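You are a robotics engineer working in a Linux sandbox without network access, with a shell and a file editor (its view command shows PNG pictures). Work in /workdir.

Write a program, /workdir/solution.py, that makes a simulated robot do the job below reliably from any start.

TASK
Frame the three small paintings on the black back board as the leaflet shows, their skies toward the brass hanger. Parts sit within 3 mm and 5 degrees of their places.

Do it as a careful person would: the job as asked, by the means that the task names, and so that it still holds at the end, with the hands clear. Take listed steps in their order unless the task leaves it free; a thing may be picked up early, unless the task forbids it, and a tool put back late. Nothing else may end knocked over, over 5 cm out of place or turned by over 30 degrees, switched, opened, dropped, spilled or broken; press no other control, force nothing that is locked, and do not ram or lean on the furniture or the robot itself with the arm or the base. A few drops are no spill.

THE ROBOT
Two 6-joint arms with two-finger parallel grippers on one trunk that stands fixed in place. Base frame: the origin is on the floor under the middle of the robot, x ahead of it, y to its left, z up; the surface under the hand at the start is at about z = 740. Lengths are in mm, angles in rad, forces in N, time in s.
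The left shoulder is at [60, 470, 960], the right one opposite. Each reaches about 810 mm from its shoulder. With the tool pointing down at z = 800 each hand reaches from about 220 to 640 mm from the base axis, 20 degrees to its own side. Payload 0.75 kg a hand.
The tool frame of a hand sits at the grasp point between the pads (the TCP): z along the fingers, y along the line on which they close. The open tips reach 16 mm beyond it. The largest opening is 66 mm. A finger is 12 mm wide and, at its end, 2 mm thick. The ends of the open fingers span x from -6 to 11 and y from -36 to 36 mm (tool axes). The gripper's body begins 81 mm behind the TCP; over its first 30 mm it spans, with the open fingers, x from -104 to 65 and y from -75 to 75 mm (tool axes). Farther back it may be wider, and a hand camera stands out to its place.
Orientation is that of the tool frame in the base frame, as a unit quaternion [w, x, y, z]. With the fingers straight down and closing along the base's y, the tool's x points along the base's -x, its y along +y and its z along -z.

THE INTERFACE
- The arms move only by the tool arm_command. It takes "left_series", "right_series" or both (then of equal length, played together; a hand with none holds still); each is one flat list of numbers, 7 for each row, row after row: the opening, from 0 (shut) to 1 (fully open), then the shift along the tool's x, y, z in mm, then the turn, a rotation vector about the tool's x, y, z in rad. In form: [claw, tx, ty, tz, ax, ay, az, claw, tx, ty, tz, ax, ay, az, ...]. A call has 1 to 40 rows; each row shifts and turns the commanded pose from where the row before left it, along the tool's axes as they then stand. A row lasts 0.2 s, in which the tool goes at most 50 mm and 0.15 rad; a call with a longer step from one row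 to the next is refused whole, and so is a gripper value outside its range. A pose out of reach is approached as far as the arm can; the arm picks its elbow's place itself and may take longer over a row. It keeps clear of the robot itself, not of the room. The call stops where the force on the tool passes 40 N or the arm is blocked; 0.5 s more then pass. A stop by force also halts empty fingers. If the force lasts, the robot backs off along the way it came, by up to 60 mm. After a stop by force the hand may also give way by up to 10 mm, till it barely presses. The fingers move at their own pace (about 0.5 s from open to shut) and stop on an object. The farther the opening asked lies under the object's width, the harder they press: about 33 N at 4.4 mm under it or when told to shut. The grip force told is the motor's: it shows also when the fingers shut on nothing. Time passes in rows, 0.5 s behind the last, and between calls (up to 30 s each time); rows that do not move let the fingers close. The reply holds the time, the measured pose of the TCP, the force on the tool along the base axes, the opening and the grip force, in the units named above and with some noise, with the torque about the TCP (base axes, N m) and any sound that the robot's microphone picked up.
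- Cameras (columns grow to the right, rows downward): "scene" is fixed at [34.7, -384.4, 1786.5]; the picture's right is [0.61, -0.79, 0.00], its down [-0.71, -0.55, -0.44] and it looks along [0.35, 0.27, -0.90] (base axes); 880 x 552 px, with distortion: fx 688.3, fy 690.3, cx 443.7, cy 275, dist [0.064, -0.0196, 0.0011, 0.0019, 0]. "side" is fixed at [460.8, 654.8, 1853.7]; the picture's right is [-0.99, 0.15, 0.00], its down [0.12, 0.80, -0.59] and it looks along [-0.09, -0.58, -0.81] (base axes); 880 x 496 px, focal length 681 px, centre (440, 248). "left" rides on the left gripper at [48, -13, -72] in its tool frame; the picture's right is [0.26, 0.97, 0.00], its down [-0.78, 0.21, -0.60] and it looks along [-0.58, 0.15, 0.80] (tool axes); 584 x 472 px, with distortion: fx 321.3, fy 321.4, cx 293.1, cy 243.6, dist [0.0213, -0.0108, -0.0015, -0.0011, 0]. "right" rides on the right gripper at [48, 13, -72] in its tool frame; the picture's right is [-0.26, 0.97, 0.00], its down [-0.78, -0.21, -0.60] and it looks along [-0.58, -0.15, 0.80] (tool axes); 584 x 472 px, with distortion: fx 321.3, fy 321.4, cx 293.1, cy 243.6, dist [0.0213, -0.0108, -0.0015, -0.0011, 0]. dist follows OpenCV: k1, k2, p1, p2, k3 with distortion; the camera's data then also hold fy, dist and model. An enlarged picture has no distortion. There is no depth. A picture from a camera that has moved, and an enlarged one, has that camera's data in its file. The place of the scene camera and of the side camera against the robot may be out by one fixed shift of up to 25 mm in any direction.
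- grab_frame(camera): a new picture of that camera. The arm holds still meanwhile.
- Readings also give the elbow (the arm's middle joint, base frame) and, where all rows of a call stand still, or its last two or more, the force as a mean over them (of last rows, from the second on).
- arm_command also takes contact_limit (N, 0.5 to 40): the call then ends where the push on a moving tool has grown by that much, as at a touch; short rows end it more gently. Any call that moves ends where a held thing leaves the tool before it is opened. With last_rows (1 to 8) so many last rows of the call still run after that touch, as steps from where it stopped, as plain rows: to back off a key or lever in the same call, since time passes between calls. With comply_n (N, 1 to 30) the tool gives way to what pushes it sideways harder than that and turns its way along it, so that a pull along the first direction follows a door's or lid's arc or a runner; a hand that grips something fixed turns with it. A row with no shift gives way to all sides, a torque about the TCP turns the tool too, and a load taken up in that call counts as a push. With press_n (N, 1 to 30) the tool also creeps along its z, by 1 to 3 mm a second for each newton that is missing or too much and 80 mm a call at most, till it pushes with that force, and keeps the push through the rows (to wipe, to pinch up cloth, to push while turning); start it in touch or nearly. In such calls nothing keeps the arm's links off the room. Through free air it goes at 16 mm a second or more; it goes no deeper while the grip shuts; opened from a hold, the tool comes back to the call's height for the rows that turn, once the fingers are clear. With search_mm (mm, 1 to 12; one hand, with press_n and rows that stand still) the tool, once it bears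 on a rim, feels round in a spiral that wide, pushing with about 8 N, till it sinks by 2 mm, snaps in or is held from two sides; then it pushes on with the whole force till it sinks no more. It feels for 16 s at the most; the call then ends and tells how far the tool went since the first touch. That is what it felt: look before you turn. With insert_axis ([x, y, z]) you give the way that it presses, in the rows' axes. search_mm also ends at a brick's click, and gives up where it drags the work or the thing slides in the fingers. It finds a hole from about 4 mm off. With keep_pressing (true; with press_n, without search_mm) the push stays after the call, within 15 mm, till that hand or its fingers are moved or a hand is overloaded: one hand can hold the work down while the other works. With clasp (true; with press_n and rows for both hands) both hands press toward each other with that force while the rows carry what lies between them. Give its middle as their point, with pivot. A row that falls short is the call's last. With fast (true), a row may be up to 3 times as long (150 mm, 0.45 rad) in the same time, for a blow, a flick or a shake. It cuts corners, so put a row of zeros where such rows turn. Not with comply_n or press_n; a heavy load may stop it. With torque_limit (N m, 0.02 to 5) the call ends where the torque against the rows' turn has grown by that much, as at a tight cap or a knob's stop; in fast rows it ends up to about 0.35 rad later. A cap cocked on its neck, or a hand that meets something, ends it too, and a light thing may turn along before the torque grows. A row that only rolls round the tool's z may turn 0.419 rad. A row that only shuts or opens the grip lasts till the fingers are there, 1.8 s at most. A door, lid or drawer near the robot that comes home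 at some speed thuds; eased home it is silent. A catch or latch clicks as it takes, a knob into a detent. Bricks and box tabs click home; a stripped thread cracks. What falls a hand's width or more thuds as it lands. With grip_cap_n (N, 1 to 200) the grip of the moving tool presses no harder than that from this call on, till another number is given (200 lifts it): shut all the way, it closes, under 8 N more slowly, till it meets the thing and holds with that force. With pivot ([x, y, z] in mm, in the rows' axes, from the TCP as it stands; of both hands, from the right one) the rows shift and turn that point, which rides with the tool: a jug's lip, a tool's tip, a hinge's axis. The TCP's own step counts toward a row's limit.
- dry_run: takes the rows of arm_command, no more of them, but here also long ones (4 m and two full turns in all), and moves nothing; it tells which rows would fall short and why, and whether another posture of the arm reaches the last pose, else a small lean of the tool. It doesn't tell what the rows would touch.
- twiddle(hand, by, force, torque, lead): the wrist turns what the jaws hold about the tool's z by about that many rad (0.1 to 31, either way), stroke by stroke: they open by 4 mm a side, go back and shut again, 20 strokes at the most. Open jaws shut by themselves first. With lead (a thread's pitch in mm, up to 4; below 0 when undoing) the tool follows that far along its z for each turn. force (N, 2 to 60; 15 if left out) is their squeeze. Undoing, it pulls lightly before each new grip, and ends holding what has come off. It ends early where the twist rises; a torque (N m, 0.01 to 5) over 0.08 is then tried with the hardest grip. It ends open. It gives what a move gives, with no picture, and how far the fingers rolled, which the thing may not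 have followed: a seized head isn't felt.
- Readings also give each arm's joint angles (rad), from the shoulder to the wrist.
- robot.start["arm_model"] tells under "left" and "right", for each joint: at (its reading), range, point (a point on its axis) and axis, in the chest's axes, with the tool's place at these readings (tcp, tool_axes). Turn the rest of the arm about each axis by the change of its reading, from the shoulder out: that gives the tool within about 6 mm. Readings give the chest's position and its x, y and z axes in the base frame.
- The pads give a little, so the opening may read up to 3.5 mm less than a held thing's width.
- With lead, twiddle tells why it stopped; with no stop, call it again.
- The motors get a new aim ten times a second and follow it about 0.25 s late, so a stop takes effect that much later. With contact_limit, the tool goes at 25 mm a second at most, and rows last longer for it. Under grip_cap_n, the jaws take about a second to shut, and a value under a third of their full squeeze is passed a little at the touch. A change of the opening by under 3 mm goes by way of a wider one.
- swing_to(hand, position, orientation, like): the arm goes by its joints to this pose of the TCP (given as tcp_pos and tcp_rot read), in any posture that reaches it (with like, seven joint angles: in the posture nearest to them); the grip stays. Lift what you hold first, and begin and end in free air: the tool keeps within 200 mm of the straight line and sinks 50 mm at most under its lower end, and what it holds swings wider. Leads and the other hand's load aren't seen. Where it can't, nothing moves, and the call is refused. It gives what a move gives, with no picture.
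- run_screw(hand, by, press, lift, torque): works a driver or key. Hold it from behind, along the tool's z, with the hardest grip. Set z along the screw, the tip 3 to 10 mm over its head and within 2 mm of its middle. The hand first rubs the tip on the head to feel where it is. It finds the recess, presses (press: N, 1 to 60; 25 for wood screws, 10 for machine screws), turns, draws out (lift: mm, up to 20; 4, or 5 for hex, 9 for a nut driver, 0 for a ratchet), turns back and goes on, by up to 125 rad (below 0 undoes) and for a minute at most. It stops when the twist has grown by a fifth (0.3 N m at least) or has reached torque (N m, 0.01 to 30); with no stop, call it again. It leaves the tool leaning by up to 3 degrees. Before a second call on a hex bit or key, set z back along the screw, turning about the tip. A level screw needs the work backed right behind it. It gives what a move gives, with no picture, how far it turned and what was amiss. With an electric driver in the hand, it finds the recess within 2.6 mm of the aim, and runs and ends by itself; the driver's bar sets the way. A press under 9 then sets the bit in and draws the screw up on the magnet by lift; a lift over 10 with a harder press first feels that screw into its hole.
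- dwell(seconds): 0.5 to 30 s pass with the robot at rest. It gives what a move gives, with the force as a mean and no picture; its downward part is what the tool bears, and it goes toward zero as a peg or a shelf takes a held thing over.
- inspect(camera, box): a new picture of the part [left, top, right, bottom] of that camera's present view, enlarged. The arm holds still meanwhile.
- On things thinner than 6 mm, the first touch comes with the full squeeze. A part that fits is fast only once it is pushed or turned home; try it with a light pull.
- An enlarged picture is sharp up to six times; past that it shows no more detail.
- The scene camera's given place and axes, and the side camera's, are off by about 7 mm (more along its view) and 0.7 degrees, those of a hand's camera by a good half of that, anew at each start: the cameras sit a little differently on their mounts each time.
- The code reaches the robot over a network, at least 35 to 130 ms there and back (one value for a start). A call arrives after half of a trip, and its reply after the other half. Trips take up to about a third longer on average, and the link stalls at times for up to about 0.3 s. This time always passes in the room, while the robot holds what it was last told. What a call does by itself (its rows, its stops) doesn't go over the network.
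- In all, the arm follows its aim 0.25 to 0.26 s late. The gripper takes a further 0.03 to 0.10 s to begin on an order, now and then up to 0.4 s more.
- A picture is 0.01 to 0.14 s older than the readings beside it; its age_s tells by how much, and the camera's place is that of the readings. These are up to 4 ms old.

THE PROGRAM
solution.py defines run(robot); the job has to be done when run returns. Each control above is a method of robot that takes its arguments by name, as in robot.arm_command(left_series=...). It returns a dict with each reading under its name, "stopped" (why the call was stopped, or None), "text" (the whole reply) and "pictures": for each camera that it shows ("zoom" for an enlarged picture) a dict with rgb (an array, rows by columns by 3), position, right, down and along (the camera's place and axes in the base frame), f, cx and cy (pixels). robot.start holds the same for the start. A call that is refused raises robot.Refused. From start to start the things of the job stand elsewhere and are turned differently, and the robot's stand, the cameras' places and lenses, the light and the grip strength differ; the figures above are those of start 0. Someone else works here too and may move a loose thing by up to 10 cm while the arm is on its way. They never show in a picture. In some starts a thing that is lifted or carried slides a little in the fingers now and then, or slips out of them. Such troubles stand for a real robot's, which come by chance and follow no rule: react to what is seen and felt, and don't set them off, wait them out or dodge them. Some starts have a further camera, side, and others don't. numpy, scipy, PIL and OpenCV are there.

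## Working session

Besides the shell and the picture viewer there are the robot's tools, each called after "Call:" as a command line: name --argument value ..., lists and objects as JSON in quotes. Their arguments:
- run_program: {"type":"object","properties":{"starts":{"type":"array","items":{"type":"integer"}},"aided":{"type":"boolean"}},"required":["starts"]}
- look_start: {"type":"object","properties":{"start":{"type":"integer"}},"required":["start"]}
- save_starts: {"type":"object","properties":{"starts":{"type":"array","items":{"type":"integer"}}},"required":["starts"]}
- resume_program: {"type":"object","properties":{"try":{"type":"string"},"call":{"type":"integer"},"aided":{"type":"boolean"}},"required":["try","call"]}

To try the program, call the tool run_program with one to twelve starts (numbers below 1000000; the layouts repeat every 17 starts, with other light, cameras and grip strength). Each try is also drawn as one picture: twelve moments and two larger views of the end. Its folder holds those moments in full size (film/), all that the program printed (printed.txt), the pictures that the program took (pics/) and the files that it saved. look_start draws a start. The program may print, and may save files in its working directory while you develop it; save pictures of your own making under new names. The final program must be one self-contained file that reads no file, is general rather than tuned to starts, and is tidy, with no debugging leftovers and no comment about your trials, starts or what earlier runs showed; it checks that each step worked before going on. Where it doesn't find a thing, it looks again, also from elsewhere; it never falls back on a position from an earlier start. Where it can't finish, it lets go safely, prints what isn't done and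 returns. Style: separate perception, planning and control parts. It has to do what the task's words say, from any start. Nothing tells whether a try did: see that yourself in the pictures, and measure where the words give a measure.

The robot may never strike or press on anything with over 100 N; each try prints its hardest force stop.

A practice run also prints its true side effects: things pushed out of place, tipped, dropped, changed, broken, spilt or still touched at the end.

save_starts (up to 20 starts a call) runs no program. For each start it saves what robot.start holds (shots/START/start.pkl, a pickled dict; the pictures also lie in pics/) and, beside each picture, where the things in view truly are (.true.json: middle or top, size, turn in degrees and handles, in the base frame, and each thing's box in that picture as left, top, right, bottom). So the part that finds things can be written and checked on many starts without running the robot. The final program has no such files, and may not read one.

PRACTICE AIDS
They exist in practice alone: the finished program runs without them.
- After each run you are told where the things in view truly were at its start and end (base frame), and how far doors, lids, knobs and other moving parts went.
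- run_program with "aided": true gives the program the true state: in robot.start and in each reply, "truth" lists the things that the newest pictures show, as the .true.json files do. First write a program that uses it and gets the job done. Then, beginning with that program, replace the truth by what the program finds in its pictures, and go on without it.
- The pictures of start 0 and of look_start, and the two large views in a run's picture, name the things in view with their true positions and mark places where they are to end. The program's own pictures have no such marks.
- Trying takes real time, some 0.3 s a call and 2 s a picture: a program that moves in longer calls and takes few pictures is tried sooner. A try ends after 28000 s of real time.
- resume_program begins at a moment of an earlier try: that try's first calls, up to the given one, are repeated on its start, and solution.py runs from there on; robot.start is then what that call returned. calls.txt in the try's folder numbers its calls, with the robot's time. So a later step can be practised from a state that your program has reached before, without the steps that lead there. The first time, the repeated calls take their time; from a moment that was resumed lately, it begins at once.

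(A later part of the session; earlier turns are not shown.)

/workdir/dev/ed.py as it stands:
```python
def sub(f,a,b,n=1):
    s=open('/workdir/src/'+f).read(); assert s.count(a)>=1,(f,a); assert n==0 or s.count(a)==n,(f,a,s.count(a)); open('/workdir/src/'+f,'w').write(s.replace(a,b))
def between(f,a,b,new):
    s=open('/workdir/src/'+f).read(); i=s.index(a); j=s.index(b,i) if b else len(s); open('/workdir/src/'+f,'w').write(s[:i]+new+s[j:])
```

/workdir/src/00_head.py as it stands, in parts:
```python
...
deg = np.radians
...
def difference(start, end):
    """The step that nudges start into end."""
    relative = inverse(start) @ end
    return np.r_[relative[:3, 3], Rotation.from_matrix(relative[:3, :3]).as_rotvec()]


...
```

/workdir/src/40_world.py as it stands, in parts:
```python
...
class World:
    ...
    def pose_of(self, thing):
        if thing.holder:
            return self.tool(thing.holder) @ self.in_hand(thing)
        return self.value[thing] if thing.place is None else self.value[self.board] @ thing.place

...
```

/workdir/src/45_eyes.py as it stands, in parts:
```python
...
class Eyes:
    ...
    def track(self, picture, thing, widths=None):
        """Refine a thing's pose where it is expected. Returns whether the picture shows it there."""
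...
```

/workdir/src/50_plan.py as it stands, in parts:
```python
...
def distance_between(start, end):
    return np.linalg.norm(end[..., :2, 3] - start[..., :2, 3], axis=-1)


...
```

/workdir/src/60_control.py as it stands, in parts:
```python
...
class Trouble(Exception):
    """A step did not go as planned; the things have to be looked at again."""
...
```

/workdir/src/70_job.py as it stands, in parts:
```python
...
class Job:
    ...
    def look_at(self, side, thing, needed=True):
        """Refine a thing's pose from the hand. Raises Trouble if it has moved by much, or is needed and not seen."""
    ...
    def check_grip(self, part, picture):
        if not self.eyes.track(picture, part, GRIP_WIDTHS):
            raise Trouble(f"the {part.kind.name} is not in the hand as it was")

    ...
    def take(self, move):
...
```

```bash
cd /workdir && cat src/40_world.py src/60_control.py
```

```text
# ======================================================================================================
# Perception: the belief about arms, cameras and things
# ======================================================================================================

FIXED_CAMERAS = ("scene", "side")
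JOINT_ERROR = np.array([0.02, 0.015, 0.015, 0.045, 0.025, 0.07])
WOBBLE = spread(0.5, 0.12)
LIES_FLAT = spread((1.5, 1.5, 0.15), (0.05, 0.05, 1.5))
SETTLED_IN_HAND = spread((0.5, 0.5, 1), (2, 0.5, 0.5))
SLID_IN_HAND = spread((6, 0.7, 4), (1.5, 4, 1))
MOVED_FLAT = spread((60, 60, 0.15), (0.05, 0.05, 30))
MOVED_ANYHOW = spread((60, 60, 15), (15, 15, 30))


def corners_of(kind, z=0.0):
    return ring(rectangle(-kind.half[0], kind.half[0], -kind.half[1], kind.half[1]), z)


class Thing:
    """A thing is lost, lies loose, is held by a hand, or sits at a place on the board."""

    def __init__(self, kind):
        self.kind, self.known, self.holder, self.place = kind, False, None, None
        self.seen_before = False

    @property
    def loose(self):
        return self.known and self.holder is None and self.place is None


class World:
    """A Kalman filter over the arms' joint errors, the cameras' true places and the things' poses.

    Each entry has six numbers. The wobble is what an arm's joint errors leave unexplained near its present
    posture. A held thing's pose is kept in the frame of that hand's camera.
    """

    def __init__(self):
        self.board = Thing(BOARD)
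        self.parts = [Thing(kind) for step in STEPS for kind, _ in step]
        self.things = [self.board] + self.parts
        keys = self.things + list(itertools.product(("joints", "wobble"), SIDES)) + list(SIDES + FIXED_CAMERAS)
        self.rows = {key: slice(6 * i, 6 * i + 6) for i, key in enumerate(keys)}
        self.value = {key: np.eye(4) for key in keys}
        self.covariance = np.eye(6 * len(keys))
        self.read_joints, self.opening = {}, {}
        for side in SIDES:
            self.reset(("joints", side), np.zeros(6), np.diag(JOINT_ERROR ** 2))
            self.reset(("wobble", side), np.eye(4), WOBBLE)
            self.reset(side, CAMERA_MOUNT[side], spread(3.5, 0.3))
        for name in FIXED_CAMERAS:
            self.reset(name, np.eye(4), spread(16, 0.7))

    @property
    def lost(self):
        return [thing for thing in self.things if not thing.known]

    @property
    def seated(self):
        return [part for part in self.parts if part.place is not None]

    def reset(self, key, value, covariance):
        rows = self.rows[key]
        self.covariance[rows], self.covariance[:, rows] = 0, 0
        self.value[key], self.covariance[rows, rows] = value, covariance

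    def loosen(self, key, covariance):
        self.covariance[self.rows[key], self.rows[key]] += covariance

    def note_reading(self, side, joints, opening):
        """Take in an arm's reading; its wobble is forgotten as it moves."""
        key = ("wobble", side)
        kept = np.exp(-np.abs(joints - self.read_joints.get(side, joints)).max() / 0.2)
        self.covariance[self.rows[key]] *= kept
        self.covariance[:, self.rows[key]] *= kept
        self.loosen(key, (1 - kept ** 2) * WOBBLE)
        self.value[key] = nudged(np.eye(4), kept * difference(np.eye(4), self.value[key]))
        self.read_joints[side], self.opening[side] = joints, opening

    def tool(self, side):
        return forward(side, self.read_joints[side] + self.value["joints", side]) @ self.value["wobble", side]

    def joints_to_read(self, side, tool):
        """What an arm's joints read when its tool truly is at a pose."""
        return joints_for(side, tool @ inverse(self.value["wobble", side])) - self.value["joints", side]

    def camera(self, picture):
        return (self.tool(picture.name) if picture.name in SIDES else picture.told) @ self.value[picture.name]

    def in_hand(self, thing):
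        return self.value[thing.holder] @ self.value[thing]

    def pose_of(self, thing):
        if thing.holder:
            return self.tool(thing.holder) @ self.in_hand(thing)
        return self.value[thing] if thing.place is None else self.value[self.board] @ thing.place

    def misfit(self, part, place):
        """How far a part's corners lie from where they belong, at the most."""
        corners, at = corners_of(part.kind), inverse(self.pose_of(self.board) @ place) @ self.pose_of(part)
        return np.linalg.norm(apply(at, corners) - corners, axis=1).max()

    def perched(self, part):
        """Whether a loose part rests on something other than the table."""
        return part.loose and apply(self.pose_of(part), corners_of(part.kind))[:, 2].max() > TABLE + 6

    def heights(self, points, but):
        """The height of whatever lies at these points, leaving out one thing."""
        bodies = [Body(thing.kind.solids, FROM_ABOVE @ self.pose_of(thing))
                  for thing in self.things if thing.known and not thing.holder and thing is not but]
        rays = apply(FROM_ABOVE, points.reshape(-1, 3))
        return np.maximum(FROM_ABOVE[2, 3] - cast_rays(bodies, rays / rays[:, 2:])[0], TABLE).reshape(points.shape[:-1])

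    def resting(self, part, guess, eye):
        """How a part rests on the other things if, from the eye, it seems to lie on the table at the guess."""
        half, sight, at = part.kind.half - 2, eye - guess[:3, 3], guess
        foot = plane_points(np.eye(4), *(np.linspace(-h, h, int(h / 2)) for h in half)).reshape(-1, 3)
        for _ in range(3):
            under = self.heights(apply(flattened(at, TABLE), foot), part) - TABLE
            *slope, height = linprog((0, 0, 1), -np.c_[foot[:, :2], np.ones(len(foot))], -under,
                                     bounds=((-0.5, 0.5), (-0.4, 0.4), (0, None))).x
            at = pose(sight * height / sight[2]) @ guess @ pose(rotation=rot("y", -slope[0]) @ rot("x", slope[1]))
        return at

    def lay(self, thing, at, covariance):
        thing.known, thing.seen_before, thing.holder, thing.place = True, True, None, None
        self.reset(thing, at, covariance)

    def hold(self, thing, side, in_hand, covariance):
        thing.known, thing.holder, thing.place = True, side, None
        self.reset(thing, inverse(self.value[side]) @ in_hand, covariance)

    def expect(self, picture, thing):
        """The thing's pose in the picture's camera, and how a step of that pose follows from the entries."""
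        name, camera = picture.name, self.camera(picture)
        at = inverse(camera) @ self.pose_of(thing)
        slope = np.zeros((6, len(self.covariance)))
        slope[:, self.rows[thing]] = np.eye(6)
        if thing.holder != name:
            slope[:, self.rows[name]] = -adjoint(inverse(at))
            if name in SIDES:
                by_tool = -adjoint(inverse(self.value[name] @ at))
                slope[:, self.rows["wobble", name]] = by_tool
                slope[:, self.rows["joints", name]] = by_tool @ tool_jacobian(
                    name, self.read_joints[name] + self.value["joints", name])
        return at, slope

    def doubt(self, picture, thing):
        slope = self.expect(picture, thing)[1]
        return slope @ self.covariance @ slope.T

    def surprise(self, picture, thing, fit):
        """The squared number of standard deviations between a fit and what was expected."""
        miss = difference(self.expect(picture, thing)[0], fit.at)
        return miss @ np.linalg.solve(np.eye(6) + fit.trust @ self.doubt(picture, thing), fit.trust @ miss)

    def absorb(self, expectation, fit):
        """Update all entries by a fit; the expectation is a function that gives a pose and its slope."""
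        before, change = dict(self.value), np.zeros(len(self.covariance))
        for _ in range(3):
            at, slope = expectation()
            shared = self.covariance @ slope.T
            gain = shared @ np.linalg.inv(np.eye(6) + fit.trust @ slope @ shared)
            change = gain @ (fit.trust @ (difference(at, fit.at) + slope @ change) + fit.pull)
            for key, rows in self.rows.items():
                old = before[key]
                self.value[key] = old + change[rows] if old.ndim == 1 else nudged(old, change[rows])
        self.covariance -= gain @ fit.trust @ shared.T
        self.covariance = (self.covariance + self.covariance.T) / 2


# ======================================================================================================
# Control
# ======================================================================================================

SAG = np.array([0.0, 0.011, -0.006, 0.0, 0.004, 0.0])
PLAY = np.array([0.004, 0.015, 0.007, 0.005, 0.005, 0.005])
STIFFNESS = np.array([185e3, 185e3, 185e3, 30e3, 30e3, 10e3])
LEVER = np.array([500.0, 500, 300, 200, 200, 100])
ROW_STEP = np.repeat((27.0, 0.08, 0.13), (3, 3, 6))
DAMPING = 0.15
LIGHT_LAG, FIRM_LAG = 8.0, 14.0


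class Trouble(Exception):
    """A step did not go as planned; the things have to be looked at again."""


class Arm:
    """Moves one arm to true poses. Each joint trails its aim by a play that friction causes; the aim leads by it.

    The lag is how far a slow descent has fallen behind its aim: the arm is soft, so a touch shows as lag.
    What friction adds to the lag is forgiven once the tool sinks freely.
    """

    def __init__(self, robot, world, side):
        self.robot, self.world, self.side = robot, world, side
        self.claw, self.lag = 1.0, 0.0
        self.take_in(robot.start)
        self.aim = self.joints - SAG

    @property
    def tool(self):
        return self.world.tool(self.side)

    @property
    def joints(self):
        return self.world.read_joints[self.side]

    @property
    def opening(self):
        return self.world.opening[self.side]

    def take_in(self, reading):
        self.world.note_reading(self.side, joints_in(reading, self.side), reading[self.side + "_gripper_width"])

    def send(self, aims):
        """Command a series of joint aims. A stop raises Trouble."""
        path = [self.aim]
        for aim in aims:
            step = np.r_[difference(forward(self.side, path[-1]), forward(self.side, aim)), aim - path[-1]]
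            path += list(np.linspace(path[-1], aim, int(np.abs(step / ROW_STEP).max()) + 2)[1:])
        for first in range(0, len(path) - 1, 40):
            piece = path[first:first + 41]
            tools = [forward(self.side, joints) for joints in piece]
            rows = np.ravel([[self.claw, *difference(a, b)] for a, b in zip(tools, tools[1:])])
            reply = self.robot.arm_command(**{self.side + "_series": rows.tolist()})
            self.take_in(reply)
            self.aim = self.joints if reply["stopped"] else piece[-1]
            if reply["stopped"]:
                raise Trouble(f"the {self.side} arm was stopped: {reply['stopped']}")

    def follow(self, tools, free=True):
        """Go through true tool poses. A long move in free air also shows where the aim stands."""
        start = last = self.joints
        lead, aims = np.clip(self.aim + SAG - start, -PLAY, PLAY), []
        for goal in self.world.joints_to_read(self.side, np.asarray(tools)):
            moving = np.abs(goal - last) * LEVER > 0.3
            lead, last = np.where(moving, np.copysign(PLAY, goal - last), lead), np.where(moving, goal, last)
            aims.append(last - SAG + lead)
        self.lag = 0.0
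        self.send(aims)
        if free:
            miss, slack = self.joints - last, np.where(np.abs(last - start) > 0.05, 0.0, PLAY)
            self.aim = self.aim + 0.7 * (miss - np.clip(miss, -slack, slack))

    def travel(self, tool):
        self.follow(path_between(self.side, self.tool, tool))

    def rise(self, height, pace=22.0):
        goal = within_reach(self.side, raised(self.tool, height), REACH + 6)
        self.follow(path_between(self.side, self.tool, goal, pace))

    def nudge(self, shift, turn):
        """Move the aim by a small shift and turn along the base's axes; a stretched arm rather tilts its hand."""
        back, weights = self.tool[:3, :3].T, np.repeat((3.0, 100.0), 3)
        slope = tool_jacobian(self.side, self.joints + self.world.value["joints", self.side])
        step = np.linalg.lstsq(np.r_[weights[:, None] * slope, np.diag(DAMPING * LEVER)],
                               np.r_[weights * np.r_[back @ shift, back @ turn], np.zeros(6)], rcond=None)[0]
        self.send([self.aim + step / 2, self.aim + step])

    def creep(self, goal, held=np.eye(4), tolerance=1.0, reach=40.0, steps=30, lag=FIRM_LAG):
        """Bring a frame that rides with the tool down to a goal in small steps, mending its sideways miss on the way.

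        Turns are weighed by how far they move a point at the reach. The descent ends early at the given lag.
        """
        for _ in range(steps):
            at = self.tool @ held
            shift, turn = goal[:3, 3] - at[:3, 3], goal[:3, :3] @ difference(at, goal)[3:]
            turn *= reach * np.abs(turn) > tolerance * np.array([2.0, 2.0, 1.0])
            sideways = np.hypot(*shift[:2])
            aligned = sideways < tolerance and not turn[2]
            if shift[2] > -1 or aligned and self.lag > lag - 0.5:
                break
            drop = np.clip(min(0.5 - shift[2], lag - self.lag), 0, 2.5 if aligned else 1.0)
            self.nudge(np.r_[shift[:2] * min(0.7, 1.5 / sideways), -drop], np.clip(0.8 * turn, -0.02, 0.02))
            sunk = at[2, 3] - (self.tool @ held)[2, 3]
            self.lag = max(self.lag + drop - sunk - max(sunk - 0.5, 0), 0)

    def push(self, force):
        """Lead the joints so far that the tool bears down with about this force."""
        down = self.tool[:3, :3].T @ (0, 0, -force)
        extra = tool_jacobian(self.side, self.joints)[:3].T @ down / STIFFNESS
        lead = np.clip(self.aim + SAG - self.joints, -PLAY, PLAY)
        self.send([self.joints - SAG + np.where(np.abs(extra) > 0.3 * PLAY, np.copysign(PLAY, extra), lead) + extra])

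    def relax(self):
        """Take back any push: aim where the arm is."""
        self.send([self.joints - SAG])

    def set_opening(self, opening):
        """Choose the opening that the next move brings with it."""
        self.claw = float(np.clip(opening / FULL_OPENING, 0, 1))

    def grip(self, opening):
        self.set_opening(opening)
        self.send([self.aim] * 2)

    def swing(self, joints):
        """Go by the joints to a posture in free air."""
        count = int(np.ceil(np.abs(joints - self.joints).max() / 0.06)) + 1
        self.send(self.aim + eased(count)[:, None] * (joints - SAG - self.aim))
```

```bash
cd /workdir && cat dev/lg.sh; for s in 105 110; do echo == $s; grep -n -i "setback\|framed\|Not done" runs/044_start$s/printed.txt | cut -c1-200; done; cat dev/debug.py
```

```text
#!/bin/bash
# lg.sh RUNFOLDER FROM [TO]
awk -F'[][]' -v a=$2 -v b=${3:-99999} '$2+0>=a && $2+0<=b' /workdir/runs/$1*/log.txt | sed -e 's/  */ /g' -e 's/\[ /[/g' | cut -c1-${W:-200}
== 105
1:[51] Setback: the fingers did not close on the back board.
2:[488] The triptych is framed.
== 110
1:[89] Setback: the fingers did not get down around the back board.
2:[519] The triptych is framed.


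# ---------------- development only ----------------
import pickle, time, traceback
np.set_printoptions(precision=2, suppress=True, linewidth=220)
_CAP = 1800; MOST_SETBACKS = 12
_LOG = open("log.txt", "w"); _STATE = {"call": 0, "pic": 0, "truth": [], "t": 0}
def trace(*a):
    if a and a[0] in ("down", "push"): a = (a[0], a[1], a[2] * [1, 1, 1, 57.3, 57.3, 57.3])
    print(f"[{_STATE['call']}]", *a, file=_LOG, flush=True)
class _Robot:
    def __init__(s, r): s.r = r; s.start = r.start; s.Refused = r.Refused; _STATE["truth"] = r.start.get("truth", [])
    def __getattr__(s, n):
        def f(**k):
            if _STATE["call"] > _CAP: raise RuntimeError("call cap")
            _STATE["call"] += 1; rep = getattr(s.r, n)(**k)
            if rep.get("stopped"): trace("STOPPED", rep["stopped"], rep["text"][:300])
            elif n == "arm_command" and not rep["text"].startswith("t:"): trace("TEXT", rep["text"].split("\nt:")[0][:200])
            if "truth" in rep and rep.get("pictures"): _STATE["truth"] = rep["truth"]
            if rep.get("pictures"): _STATE["pic"] += 1
            return rep
        return f
def _truth(thing, at):
    best = None
    for tr in _STATE["truth"]:
        n = tr["name"].replace(" frame", "")
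        if n != thing.kind.name: continue
        T = flat_pose(*tr["centre"][:2], tr["foot_top_z"][0], deg(tr["yaw"]))
        T = T @ pose((0, -13, 0)) if thing.kind is BOARD else T @ flat_pose(0, 0, 0, deg(90)) if thing.kind in PAINTINGS else T
        d = difference(T, at) * [1, 1, 1, 57.3, 57.3, 57.3]
        if best is None or np.linalg.norm(d[:3]) < np.linalg.norm(best[:3]): best = d
    return "" if best is None else f"err {best.round(1)}"
_fit, _accept, _follow, _do, _cal = Eyes.fit, Eyes.accept, Arm.follow, Job.do, Eyes.calibrate
_SNAPS = {}
def _snap(eyes, picture):
    w = eyes.world; places = [p for step in STEPS for _, p in step]
    _SNAPS[_STATE["call"]] = dict(k=getattr(picture, "k", _STATE["pic"]), name=picture.name, gains=dict(eyes.gains), value=list(w.value.values()), cov=np.float32(w.covariance), joints=dict(w.read_joints), opening=dict(w.opening), truth=_STATE["truth"],
        things=[(t.known, t.holder, None if t.place is None else [p is t.place for p in places].index(True)) for t in w.things], rolled=[([t.kind.upright] + t.kind.upright.rolled).index(t.kind) for t in w.things])
_prep = Eyes.prepare
def _dprep(s, picture):
    picture.k = _STATE["pic"]; picture = _prep(s, picture); _snap(s, picture); return picture
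Eyes.prepare = _dprep
def _dfit(s, picture, thing, kind, at, cov):
    if not hasattr(picture, "fits"): picture.fits = []; picture.call = _STATE["call"]; _snap(s, picture)
    f = _fit(s, picture, thing, kind, at, cov)
    picture.fits.append(f)
    trace(f"  fit {picture.name} {thing.kind.name[:5]}{'' if kind is kind.upright else '@%d' % kind.upright.rolled.index(kind)}{'*' if thing.holder else ''} sup {f.support:.2f} wk {f.weakest:.2f} n {f.count:.0f} lk {f.likeness:.2f} v {f.in_view:.2f} d", difference(at, f.at) * [1, 1, 1, 57.3, 57.3, 57.3])
    im = picture.raw[:, :, ::-1].copy()
    for g in picture.fits:
        if g.samples is None: continue
        e = g.samples
        for p, a in zip(picture.distort(e.pixels), e.agrees):
            cv2.circle(im, tuple(int(v) for v in np.rint((p - 0.5) * 16)), 18, (0, 255, 0) if a else (0, 0, 255), -1, cv2.LINE_AA, 4)
    cv2.imwrite(f"fit_{picture.call:03d}.jpg", im)
    return f
def _daccept(s, picture, thing, fit):
    m = s.world.surprise(picture, thing, fit); _accept(s, picture, thing, fit)
    r = s.world.rows[thing]
    trace(f"     surprise {m:.0f} sd", np.sqrt(np.diag(s.world.covariance[r, r])) * [1, 1, 1, 57.3, 57.3, 57.3], _truth(thing, s.world.pose_of(thing)))
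def _dfollow(s, tools, free=True):
    q0 = s.joints; _follow(s, tools, free); T = np.asarray(tools)[-1]; g = s.world.joints_to_read(s.side, T)
    trace(f"  mv {s.side[0]} n{len(tools)} to", T[:3, 3].round(), "miss", (s.tool - T)[:3, 3].round(1), "dq", np.round(1000 * (g - q0)).astype(int), "e", np.round(1000 * (s.joints - g), 1))
_creep, _nudge = Arm.creep, Arm.nudge
def _dcreep(s, goal, held=np.eye(4), *a, **k):
    hist = []
    def note():
        e = difference(goal, s.tool @ held); v = goal[:3, :3] @ e[:3] if goal[2, 2] < 0.99 else e[:3]
        hist.append(f"{v[0]:.1f},{v[1]:.1f},{v[2]:.1f}/{1000 * e[5]:.0f}")
    def nudge(a, b): _nudge(s, a, b); note()
    note(); s.nudge = nudge
    try: ok = _creep(s, goal, held, *a, **k)
    finally: del s.nudge
    trace("  creep", (s.tool @ held)[2, 3] < goal[2, 3] + 1, len(hist) - 1, "z", goal[2, 3].round(), " ".join(hist)); return ok
Arm.creep = _dcreep
def _ddo(s, mv):
    trace("MOVE", mv.thing.kind.name, mv.side, f"lean {np.degrees(np.arcsin(mv.grasp[2, 0])):.0f} off {mv.grasp[0, 3]:.0f} cost {mv.cost:.1f}", "place" if mv.spot is None else (mv.spot[:2, 3], np.degrees(yaw_of(mv.spot)).round()))
    _do(s, mv)
def _dcal(s, picture):
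    ok = _cal(s, picture); trace("  mount", picture.name, ok, difference(CAMERA_MOUNT[picture.name], s.world.value[picture.name]) * [1, 1, 1, 57.3, 57.3, 57.3], "joints", np.round(1000 * s.world.value["joints", picture.name])); return ok
_seat = Eyes.check_seat
def _dseat(s, picture, part):
    wanted = s.world.expect(picture, s.world.board)[0] @ part.place
    ok = _seat(s, picture, part); f = picture.fits[-1]
    trace("  SEAT", picture.name, part.kind.name, ok, "shift %.1f" % (f.apparent_shift(wanted) if f.samples is not None else -1)); return ok
Eyes.check_seat = _dseat
_push = Arm.push
def _dpush(s, force):
    _push(s, force); trace("  pushed", force, s.tool[:3, 3].round(1))
Arm.push = _dpush
_print = print
def print(*a, **k):
    if "file" in k: return _print(*a, **k)
    trace("PRINT", *a); _print(f"[{_STATE['call']}]", str(a[0])[:70])
Eyes.fit, Eyes.accept, Arm.follow, Job.do, Eyes.calibrate = _dfit, _daccept, _dfollow, _ddo, _dcal
_run = run
def run(robot):
    t0 = time.time()
    try: _run(_Robot(robot))
    except Exception:
        trace(traceback.format_exc()); print(traceback.format_exc()[-70:])
    pickle.dump(_SNAPS, open("snaps.pkl", "wb"))
    trace("real time", time.time() - t0, "cpu", time.process_time())
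_seat_fit = Eyes.seat_fit
def _dseat_fit(s, picture, part):
    fit, shift = _seat_fit(s, picture, part)
    trace("  SHIFT", picture.name, part.kind.name, part.place[:2, 3], "%.1f" % shift, "none" if fit is None else "sup %.2f wk %.2f n %.0f" % (fit.support, fit.weakest, fit.count)); return fit, shift
Eyes.seat_fit = _dseat_fit
_inspect = Job.inspect
def _dinspect(s):
    trace("INSPECT", len(s.planner.slanted_views(s.world.pose_of(s.world.board)[:3, 3]))); _inspect(s)
Job.inspect = _dinspect
```

```bash
cd /workdir && W=190 dev/lg.sh 044_start105 36 52 | grep -v "  mv\|creep" | head -50; echo; W=190 dev/lg.sh 044_start110 72 90 | grep -v "  mv\|creep" | head -40
```

```text
[50] pushed 1.5 [440.2 -1.7 771.9]
[51] PRINT Setback: the fingers did not close on the back board.
[52] mv r n4 to [431. 4. 855.] miss [1.4 -1.9 -3.6] dq [0 -108 -75 -13 180 35] e [-2.7 16.6 -21.6 -4.5 19.6 -1.8]

[89] PRINT Setback: the fingers did not get down around the back board.
```

```bash
cd /workdir && W=220 dev/lg.sh 044_start105 22 50 | grep -v "  mv" | cut -c1-220 | tail -22; echo; W=220 dev/lg.sh 044_start110 22 89 | grep -v "  mv" | tail -22
```

```text
[28] surprise 1 sd [1.63 1.87 0.15 0.05 0.05 0.44] err [-0.6 -0.2 -0. -0. 0. 0. ]
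[28] fit right fores sup 0.99 wk 0.98 n 25 lk 0.84 v 1.00 d [-0.07 0.24 0.68 -0.04 0.04 0.01]
[28] surprise 1 sd [1.89 2.21 0.15 0.05 0.05 0.46] err [-0.6 0.4 0. 0. -0. -0.3]
[29] mv r n15 to [428. -36. 900.] miss [1.8 0.4 -0.3] dq [211 -115 286 -249 -335 1282] e [-1.4 -0.8 4.3 -4. -12.9 0.8]
[30] mount right True [1.5 -0.42 6.53 -0.33 0.21 0.08] joints [-25. -2. 3. 52. 9. 69.]
[30] fit right back sup 0.99 wk 0.98 n 247 lk 0.96 v 0.76 d [0.28 0.59 -0.85 0.17 -0.26 -0.09]
[30] surprise 1 sd [1.48 1.62 0.15 0.05 0.05 0.37] err [-0.2 -0.2 -0. 0. 0. -0.2]
[30] MOVE back board right lean 12 off 70 cost 15.8 (array([460., 20.]), np.float64(-120.0))
[31] mv r n26 to [446. -8. 887.] miss [2.1 0.5 -0.8] dq [-108 277 -490 368 329 1540] e [-2.3 6.4 -8.9 1.2 -2.1 6.2]
[32] fit right back sup 1.00 wk 0.99 n 236 lk 0.97 v 0.51 d [-0.79 -0.48 0.06 -0.24 0.38 -0.04]
[32] surprise 2 sd [1.32 1.36 0.15 0.05 0.05 0.3 ] err [0.4 -0.1 -0. -0. 0. -0.4]
[32] fit right short sup 1.00 wk 1.00 n 79 lk 0.91 v 0.95 d [-0.12 -0.09 0.23 0.15 -0.08 0.06]
[32] surprise 0 sd [1.79 1.33 0.15 0.05 0.05 0.31] err [-0.9 -0.3 0. -0. 0. 0.3]
[32] fit right short sup 1.00 wk 1.00 n 62 lk 0.92 v 0.96 d [-0.13 -0.16 -0.18 0.25 -0.09 -0. ]
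[32] surprise 1 sd [2.2 1.23 0.15 0.05 0.05 0.31] err [1.8 0.5 -0. -0. -0. 0.2]
[33] mv r n4 to [446. -8. 807.] miss [-2.8 0.8 0.7] dq [2 60 151 7 -203 -41] e [4.9 -5.9 8.9 -1.7 -1.9 4.7]
[34] fit right back sup 0.61 wk 0.02 n 159 lk 0.84 v 0.37 d [5.89 -1.78 -0.3 -0.09 0.12 -0.06]
[34] fit right back sup 0.94 wk 0.92 n 247 lk 0.95 v 0.36 d [5.9 -6.47 -0.31 -0.17 0.11 -0.11]
[34] surprise 214 sd [1.32 1.43 0.2 0.07 0.07 0.33] err [-2. 3.9 -0.1 -0. 0. -0.5]
[35] mv r n2 to [439. -2. 791.] miss [-1.4 1. -0.4] dq [10 24 12 3 -38 7] e [2.9 -0.6 2.5 -0.1 -2.6 -2.9]
[49] creep False 14 z 768.0 -1.4,1.0,22.6/-5 -2.1,0.1,18.4/-3 -2.4,0.0,16.8/-3 -1.5,-0.7,12.9/-0 0.3,0.0,11.7/-0 0.4,0.2,10.5/-0 0.6,0.3,8.0/-0 0.9,0.5,5.6/-0 1.0,0.5,4.1/2 1.4,0.7,3.7/1 1.4,0.7,3.8/2 1.4,0.6,3.7/3 1.2,0
[50] pushed 1.5 [440.2 -1.7 771.9]

[46] fit right long * sup 0.99 wk 0.99 n 164 lk 0.76 v 0.59 d [0.39 -0.56 -0.64 -2.02 -0.13 0.07]
[46] surprise 2 sd [0.56 0.25 0.29 0.66 0.16 0.09] err [-1.1 6. -0.3 -1.2 -0.2 -0.4]
[47] mv r n3 to [326. -102. 816.] miss [1.2 -2.7 0.9] dq [6 -122 1 -16 105 15] e [-3.8 -2.6 1.3 -4.9 6.7 3. ]
[48] mv r n21 to [418. -510. 816.] miss [-3.2 2.4 -1.2] dq [-1074 -222 397 60 -156 -2573] e [-4.6 -0.6 7.1 25.3 3.8 -15.7]
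[49] fit right long * sup 0.99 wk 0.99 n 169 lk 0.77 v 0.59 d [0.52 -0.01 -0.17 0.05 0.12 -0.04]
[49] surprise 0 sd [0.54 0.2 0.22 0.54 0.12 0.06] err [3.8 1.5 3.5 1.1 0.5 -0.4]
[50] mv r n2 to [417. -510. 796.] miss [0.2 1.5 -0.6] dq [6 48 5 -23 -65 14] e [4. -0. 3.1 1. -6.6 4.1]
[51] mv r n2 to [417. -510. 775.] miss [0.2 1.5 -0.9] dq [-4 55 3 2 -54 -8] e [3. 2.5 0.1 3.5 -2.7 2.3]
[59] creep True 8 z 739.0 0.2,1.5,14.1/-2 0.2,0.4,11.2/-3 0.8,-0.2,9.4/-3 0.1,-1.0,7.2/-3 -0.4,-0.9,4.3/-2 -0.2,-0.8,2.8/-2 -0.1,-0.8,2.7/-2 0.1,-1.1,2.2/-3 0.8,-1.0,0.5/-3
[62] mv r n12 to [418. -510. 791.] miss [0.2 0.5 3.3] dq [0 -81 -5 -5 86 6] e [1.4 -9.6 0.8 -0.4 5.3 7. ]
[62] MOVE back board right lean -12 off 70 cost 13.2 (array([400., -40.]), np.float64(0.0))
[63] mv r n3 to [418. -510. 855.] miss [-0.3 0.1 0.9] dq [0 -142 -44 -7 187 10] e [0.6 -3.4 1.3 -1.1 0.9 -0.6]
[64] mv r n18 to [528. -137. 888.] miss [-0.5 -1. -7.1] dq [783 519 -984 -155 300 739] e [1.8 19.3 -13.3 -7.2 15.5 -1.6]
[65] fit right back sup 0.99 wk 0.98 n 166 lk 0.96 v 0.37 d [1.13 0.46 -0.48 0.04 -0.06 0.06]
[65] surprise 3 sd [1.55 1.13 0.14 0.05 0.04 0.23] err [-2.8 5.8 -0.1 0. 0. 0.1]
[66] mv r n4 to [528. -137. 808.] miss [3.1 -0.7 -2. ] dq [-2 79 108 -6 -207 29] e [-4.3 11.1 -14.6 0.7 3.7 -4.3]
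[67] fit right back sup 0.17 wk 0.02 n 41 lk 0.52 v 0.31 d [1.91 2.29 0.72 0.05 0.18 0.28]
[67] fit right back sup 0.97 wk 0.96 n 204 lk 0.92 v 0.33 d [13.57 3.42 -0.03 0. 0.12 0.1 ]
[67] surprise 555 sd [1.65 1.2 0.2 0.07 0.06 0.29] err [-5.5 4.6 -0.1 0. 0. 0.2]
[68] mv r n2 to [532. -150. 792.] miss [3.8 -2.5 1.1] dq [-21 0 52 1 -56 -18] e [-6.5 1.8 -6.6 -3.2 0.5 -8.4]
[89] creep False 21 z 769.0 3.8,-2.5,24.1/-3 2.0,-3.9,20.8/-3 1.3,-3.8,20.2/-3 0.1,-2.3,19.6/-5 -0.9,-1.1,16.0/-3 -0.5,0.1,16.0/-2 -1.7,0.5,11.8/-4 0.5,2.1,11.8/-5 0.1,1.9,10.5/-4 -0.1,0.7,7.8/-8 0.3,-1.1,5.7/-6 0.7,-0.8
[89] PRINT Setback: the fingers did not get down around the back board.
```

```bash
cd /workdir/dev && PYTHONPATH=. python3 - <<'EOF'
from ed import *
between('70_job.py', '    def look_at(self, side, thing, needed=True):', '    def check_grip(', '''    def look_at(self, side, thing, needed=True):
        """Refine a thing's pose from the hand, and confirm it by a further look if it has changed.

        Raises Trouble if the thing has moved by much, or is needed and not seen.
        """
        poses = [self.world.pose_of(thing)]
        for _ in range(3):
            picture = self.eyes.take(side)
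            if not self.eyes.track(picture, thing) and needed:
                thing.known = thing is self.world.board
                raise Trouble(f"the {thing.kind.name} is not where it was seen")
            poses.append(self.world.pose_of(thing))
            if distance_between(poses[0], poses[-1]) > 20 or np.linalg.norm(difference(poses[0], poses[-1])[3:]) > deg(10):
                raise Trouble(f"the {thing.kind.name} has moved")
            if distance_between(poses[-2], poses[-1]) < 4:
                break
        return picture

''')
EOF
cd /workdir; grep -n "def distance_between" -A4 src/*.py; grep -n "def turn_between" -A4 src/*.py; cat src/00_head.py
```

```text
src/50_plan.py:62:def distance_between(start, end):
src/50_plan.py-63-    return np.linalg.norm(end[..., :2, 3] - start[..., :2, 3], axis=-1)
src/50_plan.py-64-
src/50_plan.py-65-
src/50_plan.py-66-def turn_between(start, end):
src/50_plan.py:66:def turn_between(start, end):
src/50_plan.py-67-    return wrap(yaw_of(end) - yaw_of(start))
src/50_plan.py-68-
src/50_plan.py-69-
src/50_plan.py-70-def blend(start, end, share):
"""Frame the triptych: three paintings onto the back board, then the long and the short mouldings.

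Sections: geometry and shapes, kinematics, perception, planning, control, the job.
Lengths are in mm and angles in rad. Poses are 4 x 4 matrices in the base frame unless named otherwise.
"""
import itertools

import cv2
import numpy as np
from scipy.fft import irfft2, next_fast_len, rfft2
from scipy.ndimage import gaussian_filter1d, maximum_filter1d
from scipy.optimize import linprog
from scipy.spatial.transform import Rotation

deg = np.radians


# ======================================================================================================
# Geometry
# ======================================================================================================

def rot(axis, angle):
    """The rotation about an axis, for one angle or an array of them."""
    c, s = np.cos(angle), np.sin(angle)
    i, j = {"x": (1, 2), "y": (2, 0), "z": (0, 1)}[axis]
    matrix = np.tile(np.eye(3), (*np.shape(angle), 1, 1))
    matrix[..., i, i], matrix[..., i, j], matrix[..., j, i], matrix[..., j, j] = c, -s, s, c
    return matrix


def pose(position=(0, 0, 0), rotation=np.eye(3)):
    matrix = np.tile(np.eye(4), (*np.shape(position)[:-1], 1, 1))
    matrix[..., :3, 3], matrix[..., :3, :3] = position, rotation
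    return matrix


def flat_pose(x, y, z, yaw):
    return pose(np.stack(np.broadcast_arrays(x, y, z), -1), rot("z", yaw))


def inverse(matrix):
    back = np.swapaxes(matrix[..., :3, :3], -1, -2)
    return pose(-(back @ matrix[..., :3, 3:])[..., 0], back)


def apply(matrix, points):
    """Points carried by a pose. With many poses, the points form a list and each pose carries all of them."""
    shift = matrix[:3, 3] if matrix.ndim == 2 else matrix[..., None, :3, 3]
    return np.asarray(points, float) @ np.swapaxes(matrix[..., :3, :3], -1, -2) + shift


def yaw_of(matrix):
    return np.arctan2(matrix[..., 1, 0] - matrix[..., 0, 1], matrix[..., 0, 0] + matrix[..., 1, 1])


def wrap(angle):
    return (angle + np.pi) % (2 * np.pi) - np.pi


def nudged(matrix, step):
    """The pose moved by step = (shift, rotation vector), both along its own axes."""
    return matrix @ pose(step[:3], Rotation.from_rotvec(step[3:]).as_matrix())


def difference(start, end):
    """The step that nudges start into end."""
    relative = inverse(start) @ end
    return np.r_[relative[:3, 3], Rotation.from_matrix(relative[:3, :3]).as_rotvec()]


def adjoint(matrix):
    """Turns a step along a pose's own axes into the same motion along the axes in which the pose is given."""
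    turn = matrix[:3, :3]
    return np.block([[turn, np.cross(matrix[:3, 3], turn.T).T], [np.zeros((3, 3)), turn]])


def spread(shift, turn):
    """A covariance of steps from their standard deviations in mm and degrees."""
    return np.diag(np.r_[np.ones(3) * shift, deg(np.ones(3) * turn)] ** 2)


def flattened(matrix, z):
    return flat_pose(matrix[0, 3], matrix[1, 3], z, yaw_of(matrix))


def raised(matrix, height):
    return pose((0, 0, height)) @ matrix


def rectangle(x0, x1, y0, y1):
    return np.array([(x0, y0), (x1, y0), (x1, y1), (x0, y1)], float)


def box_distance(points, half):
    """How far points lie outside a rectangle around the origin of their frame."""
    return np.linalg.norm(np.maximum(np.abs(points[..., :2]) - half, 0), axis=-1)


def ring(outline, z):
    return np.c_[outline, np.full(len(outline), float(z))]
```

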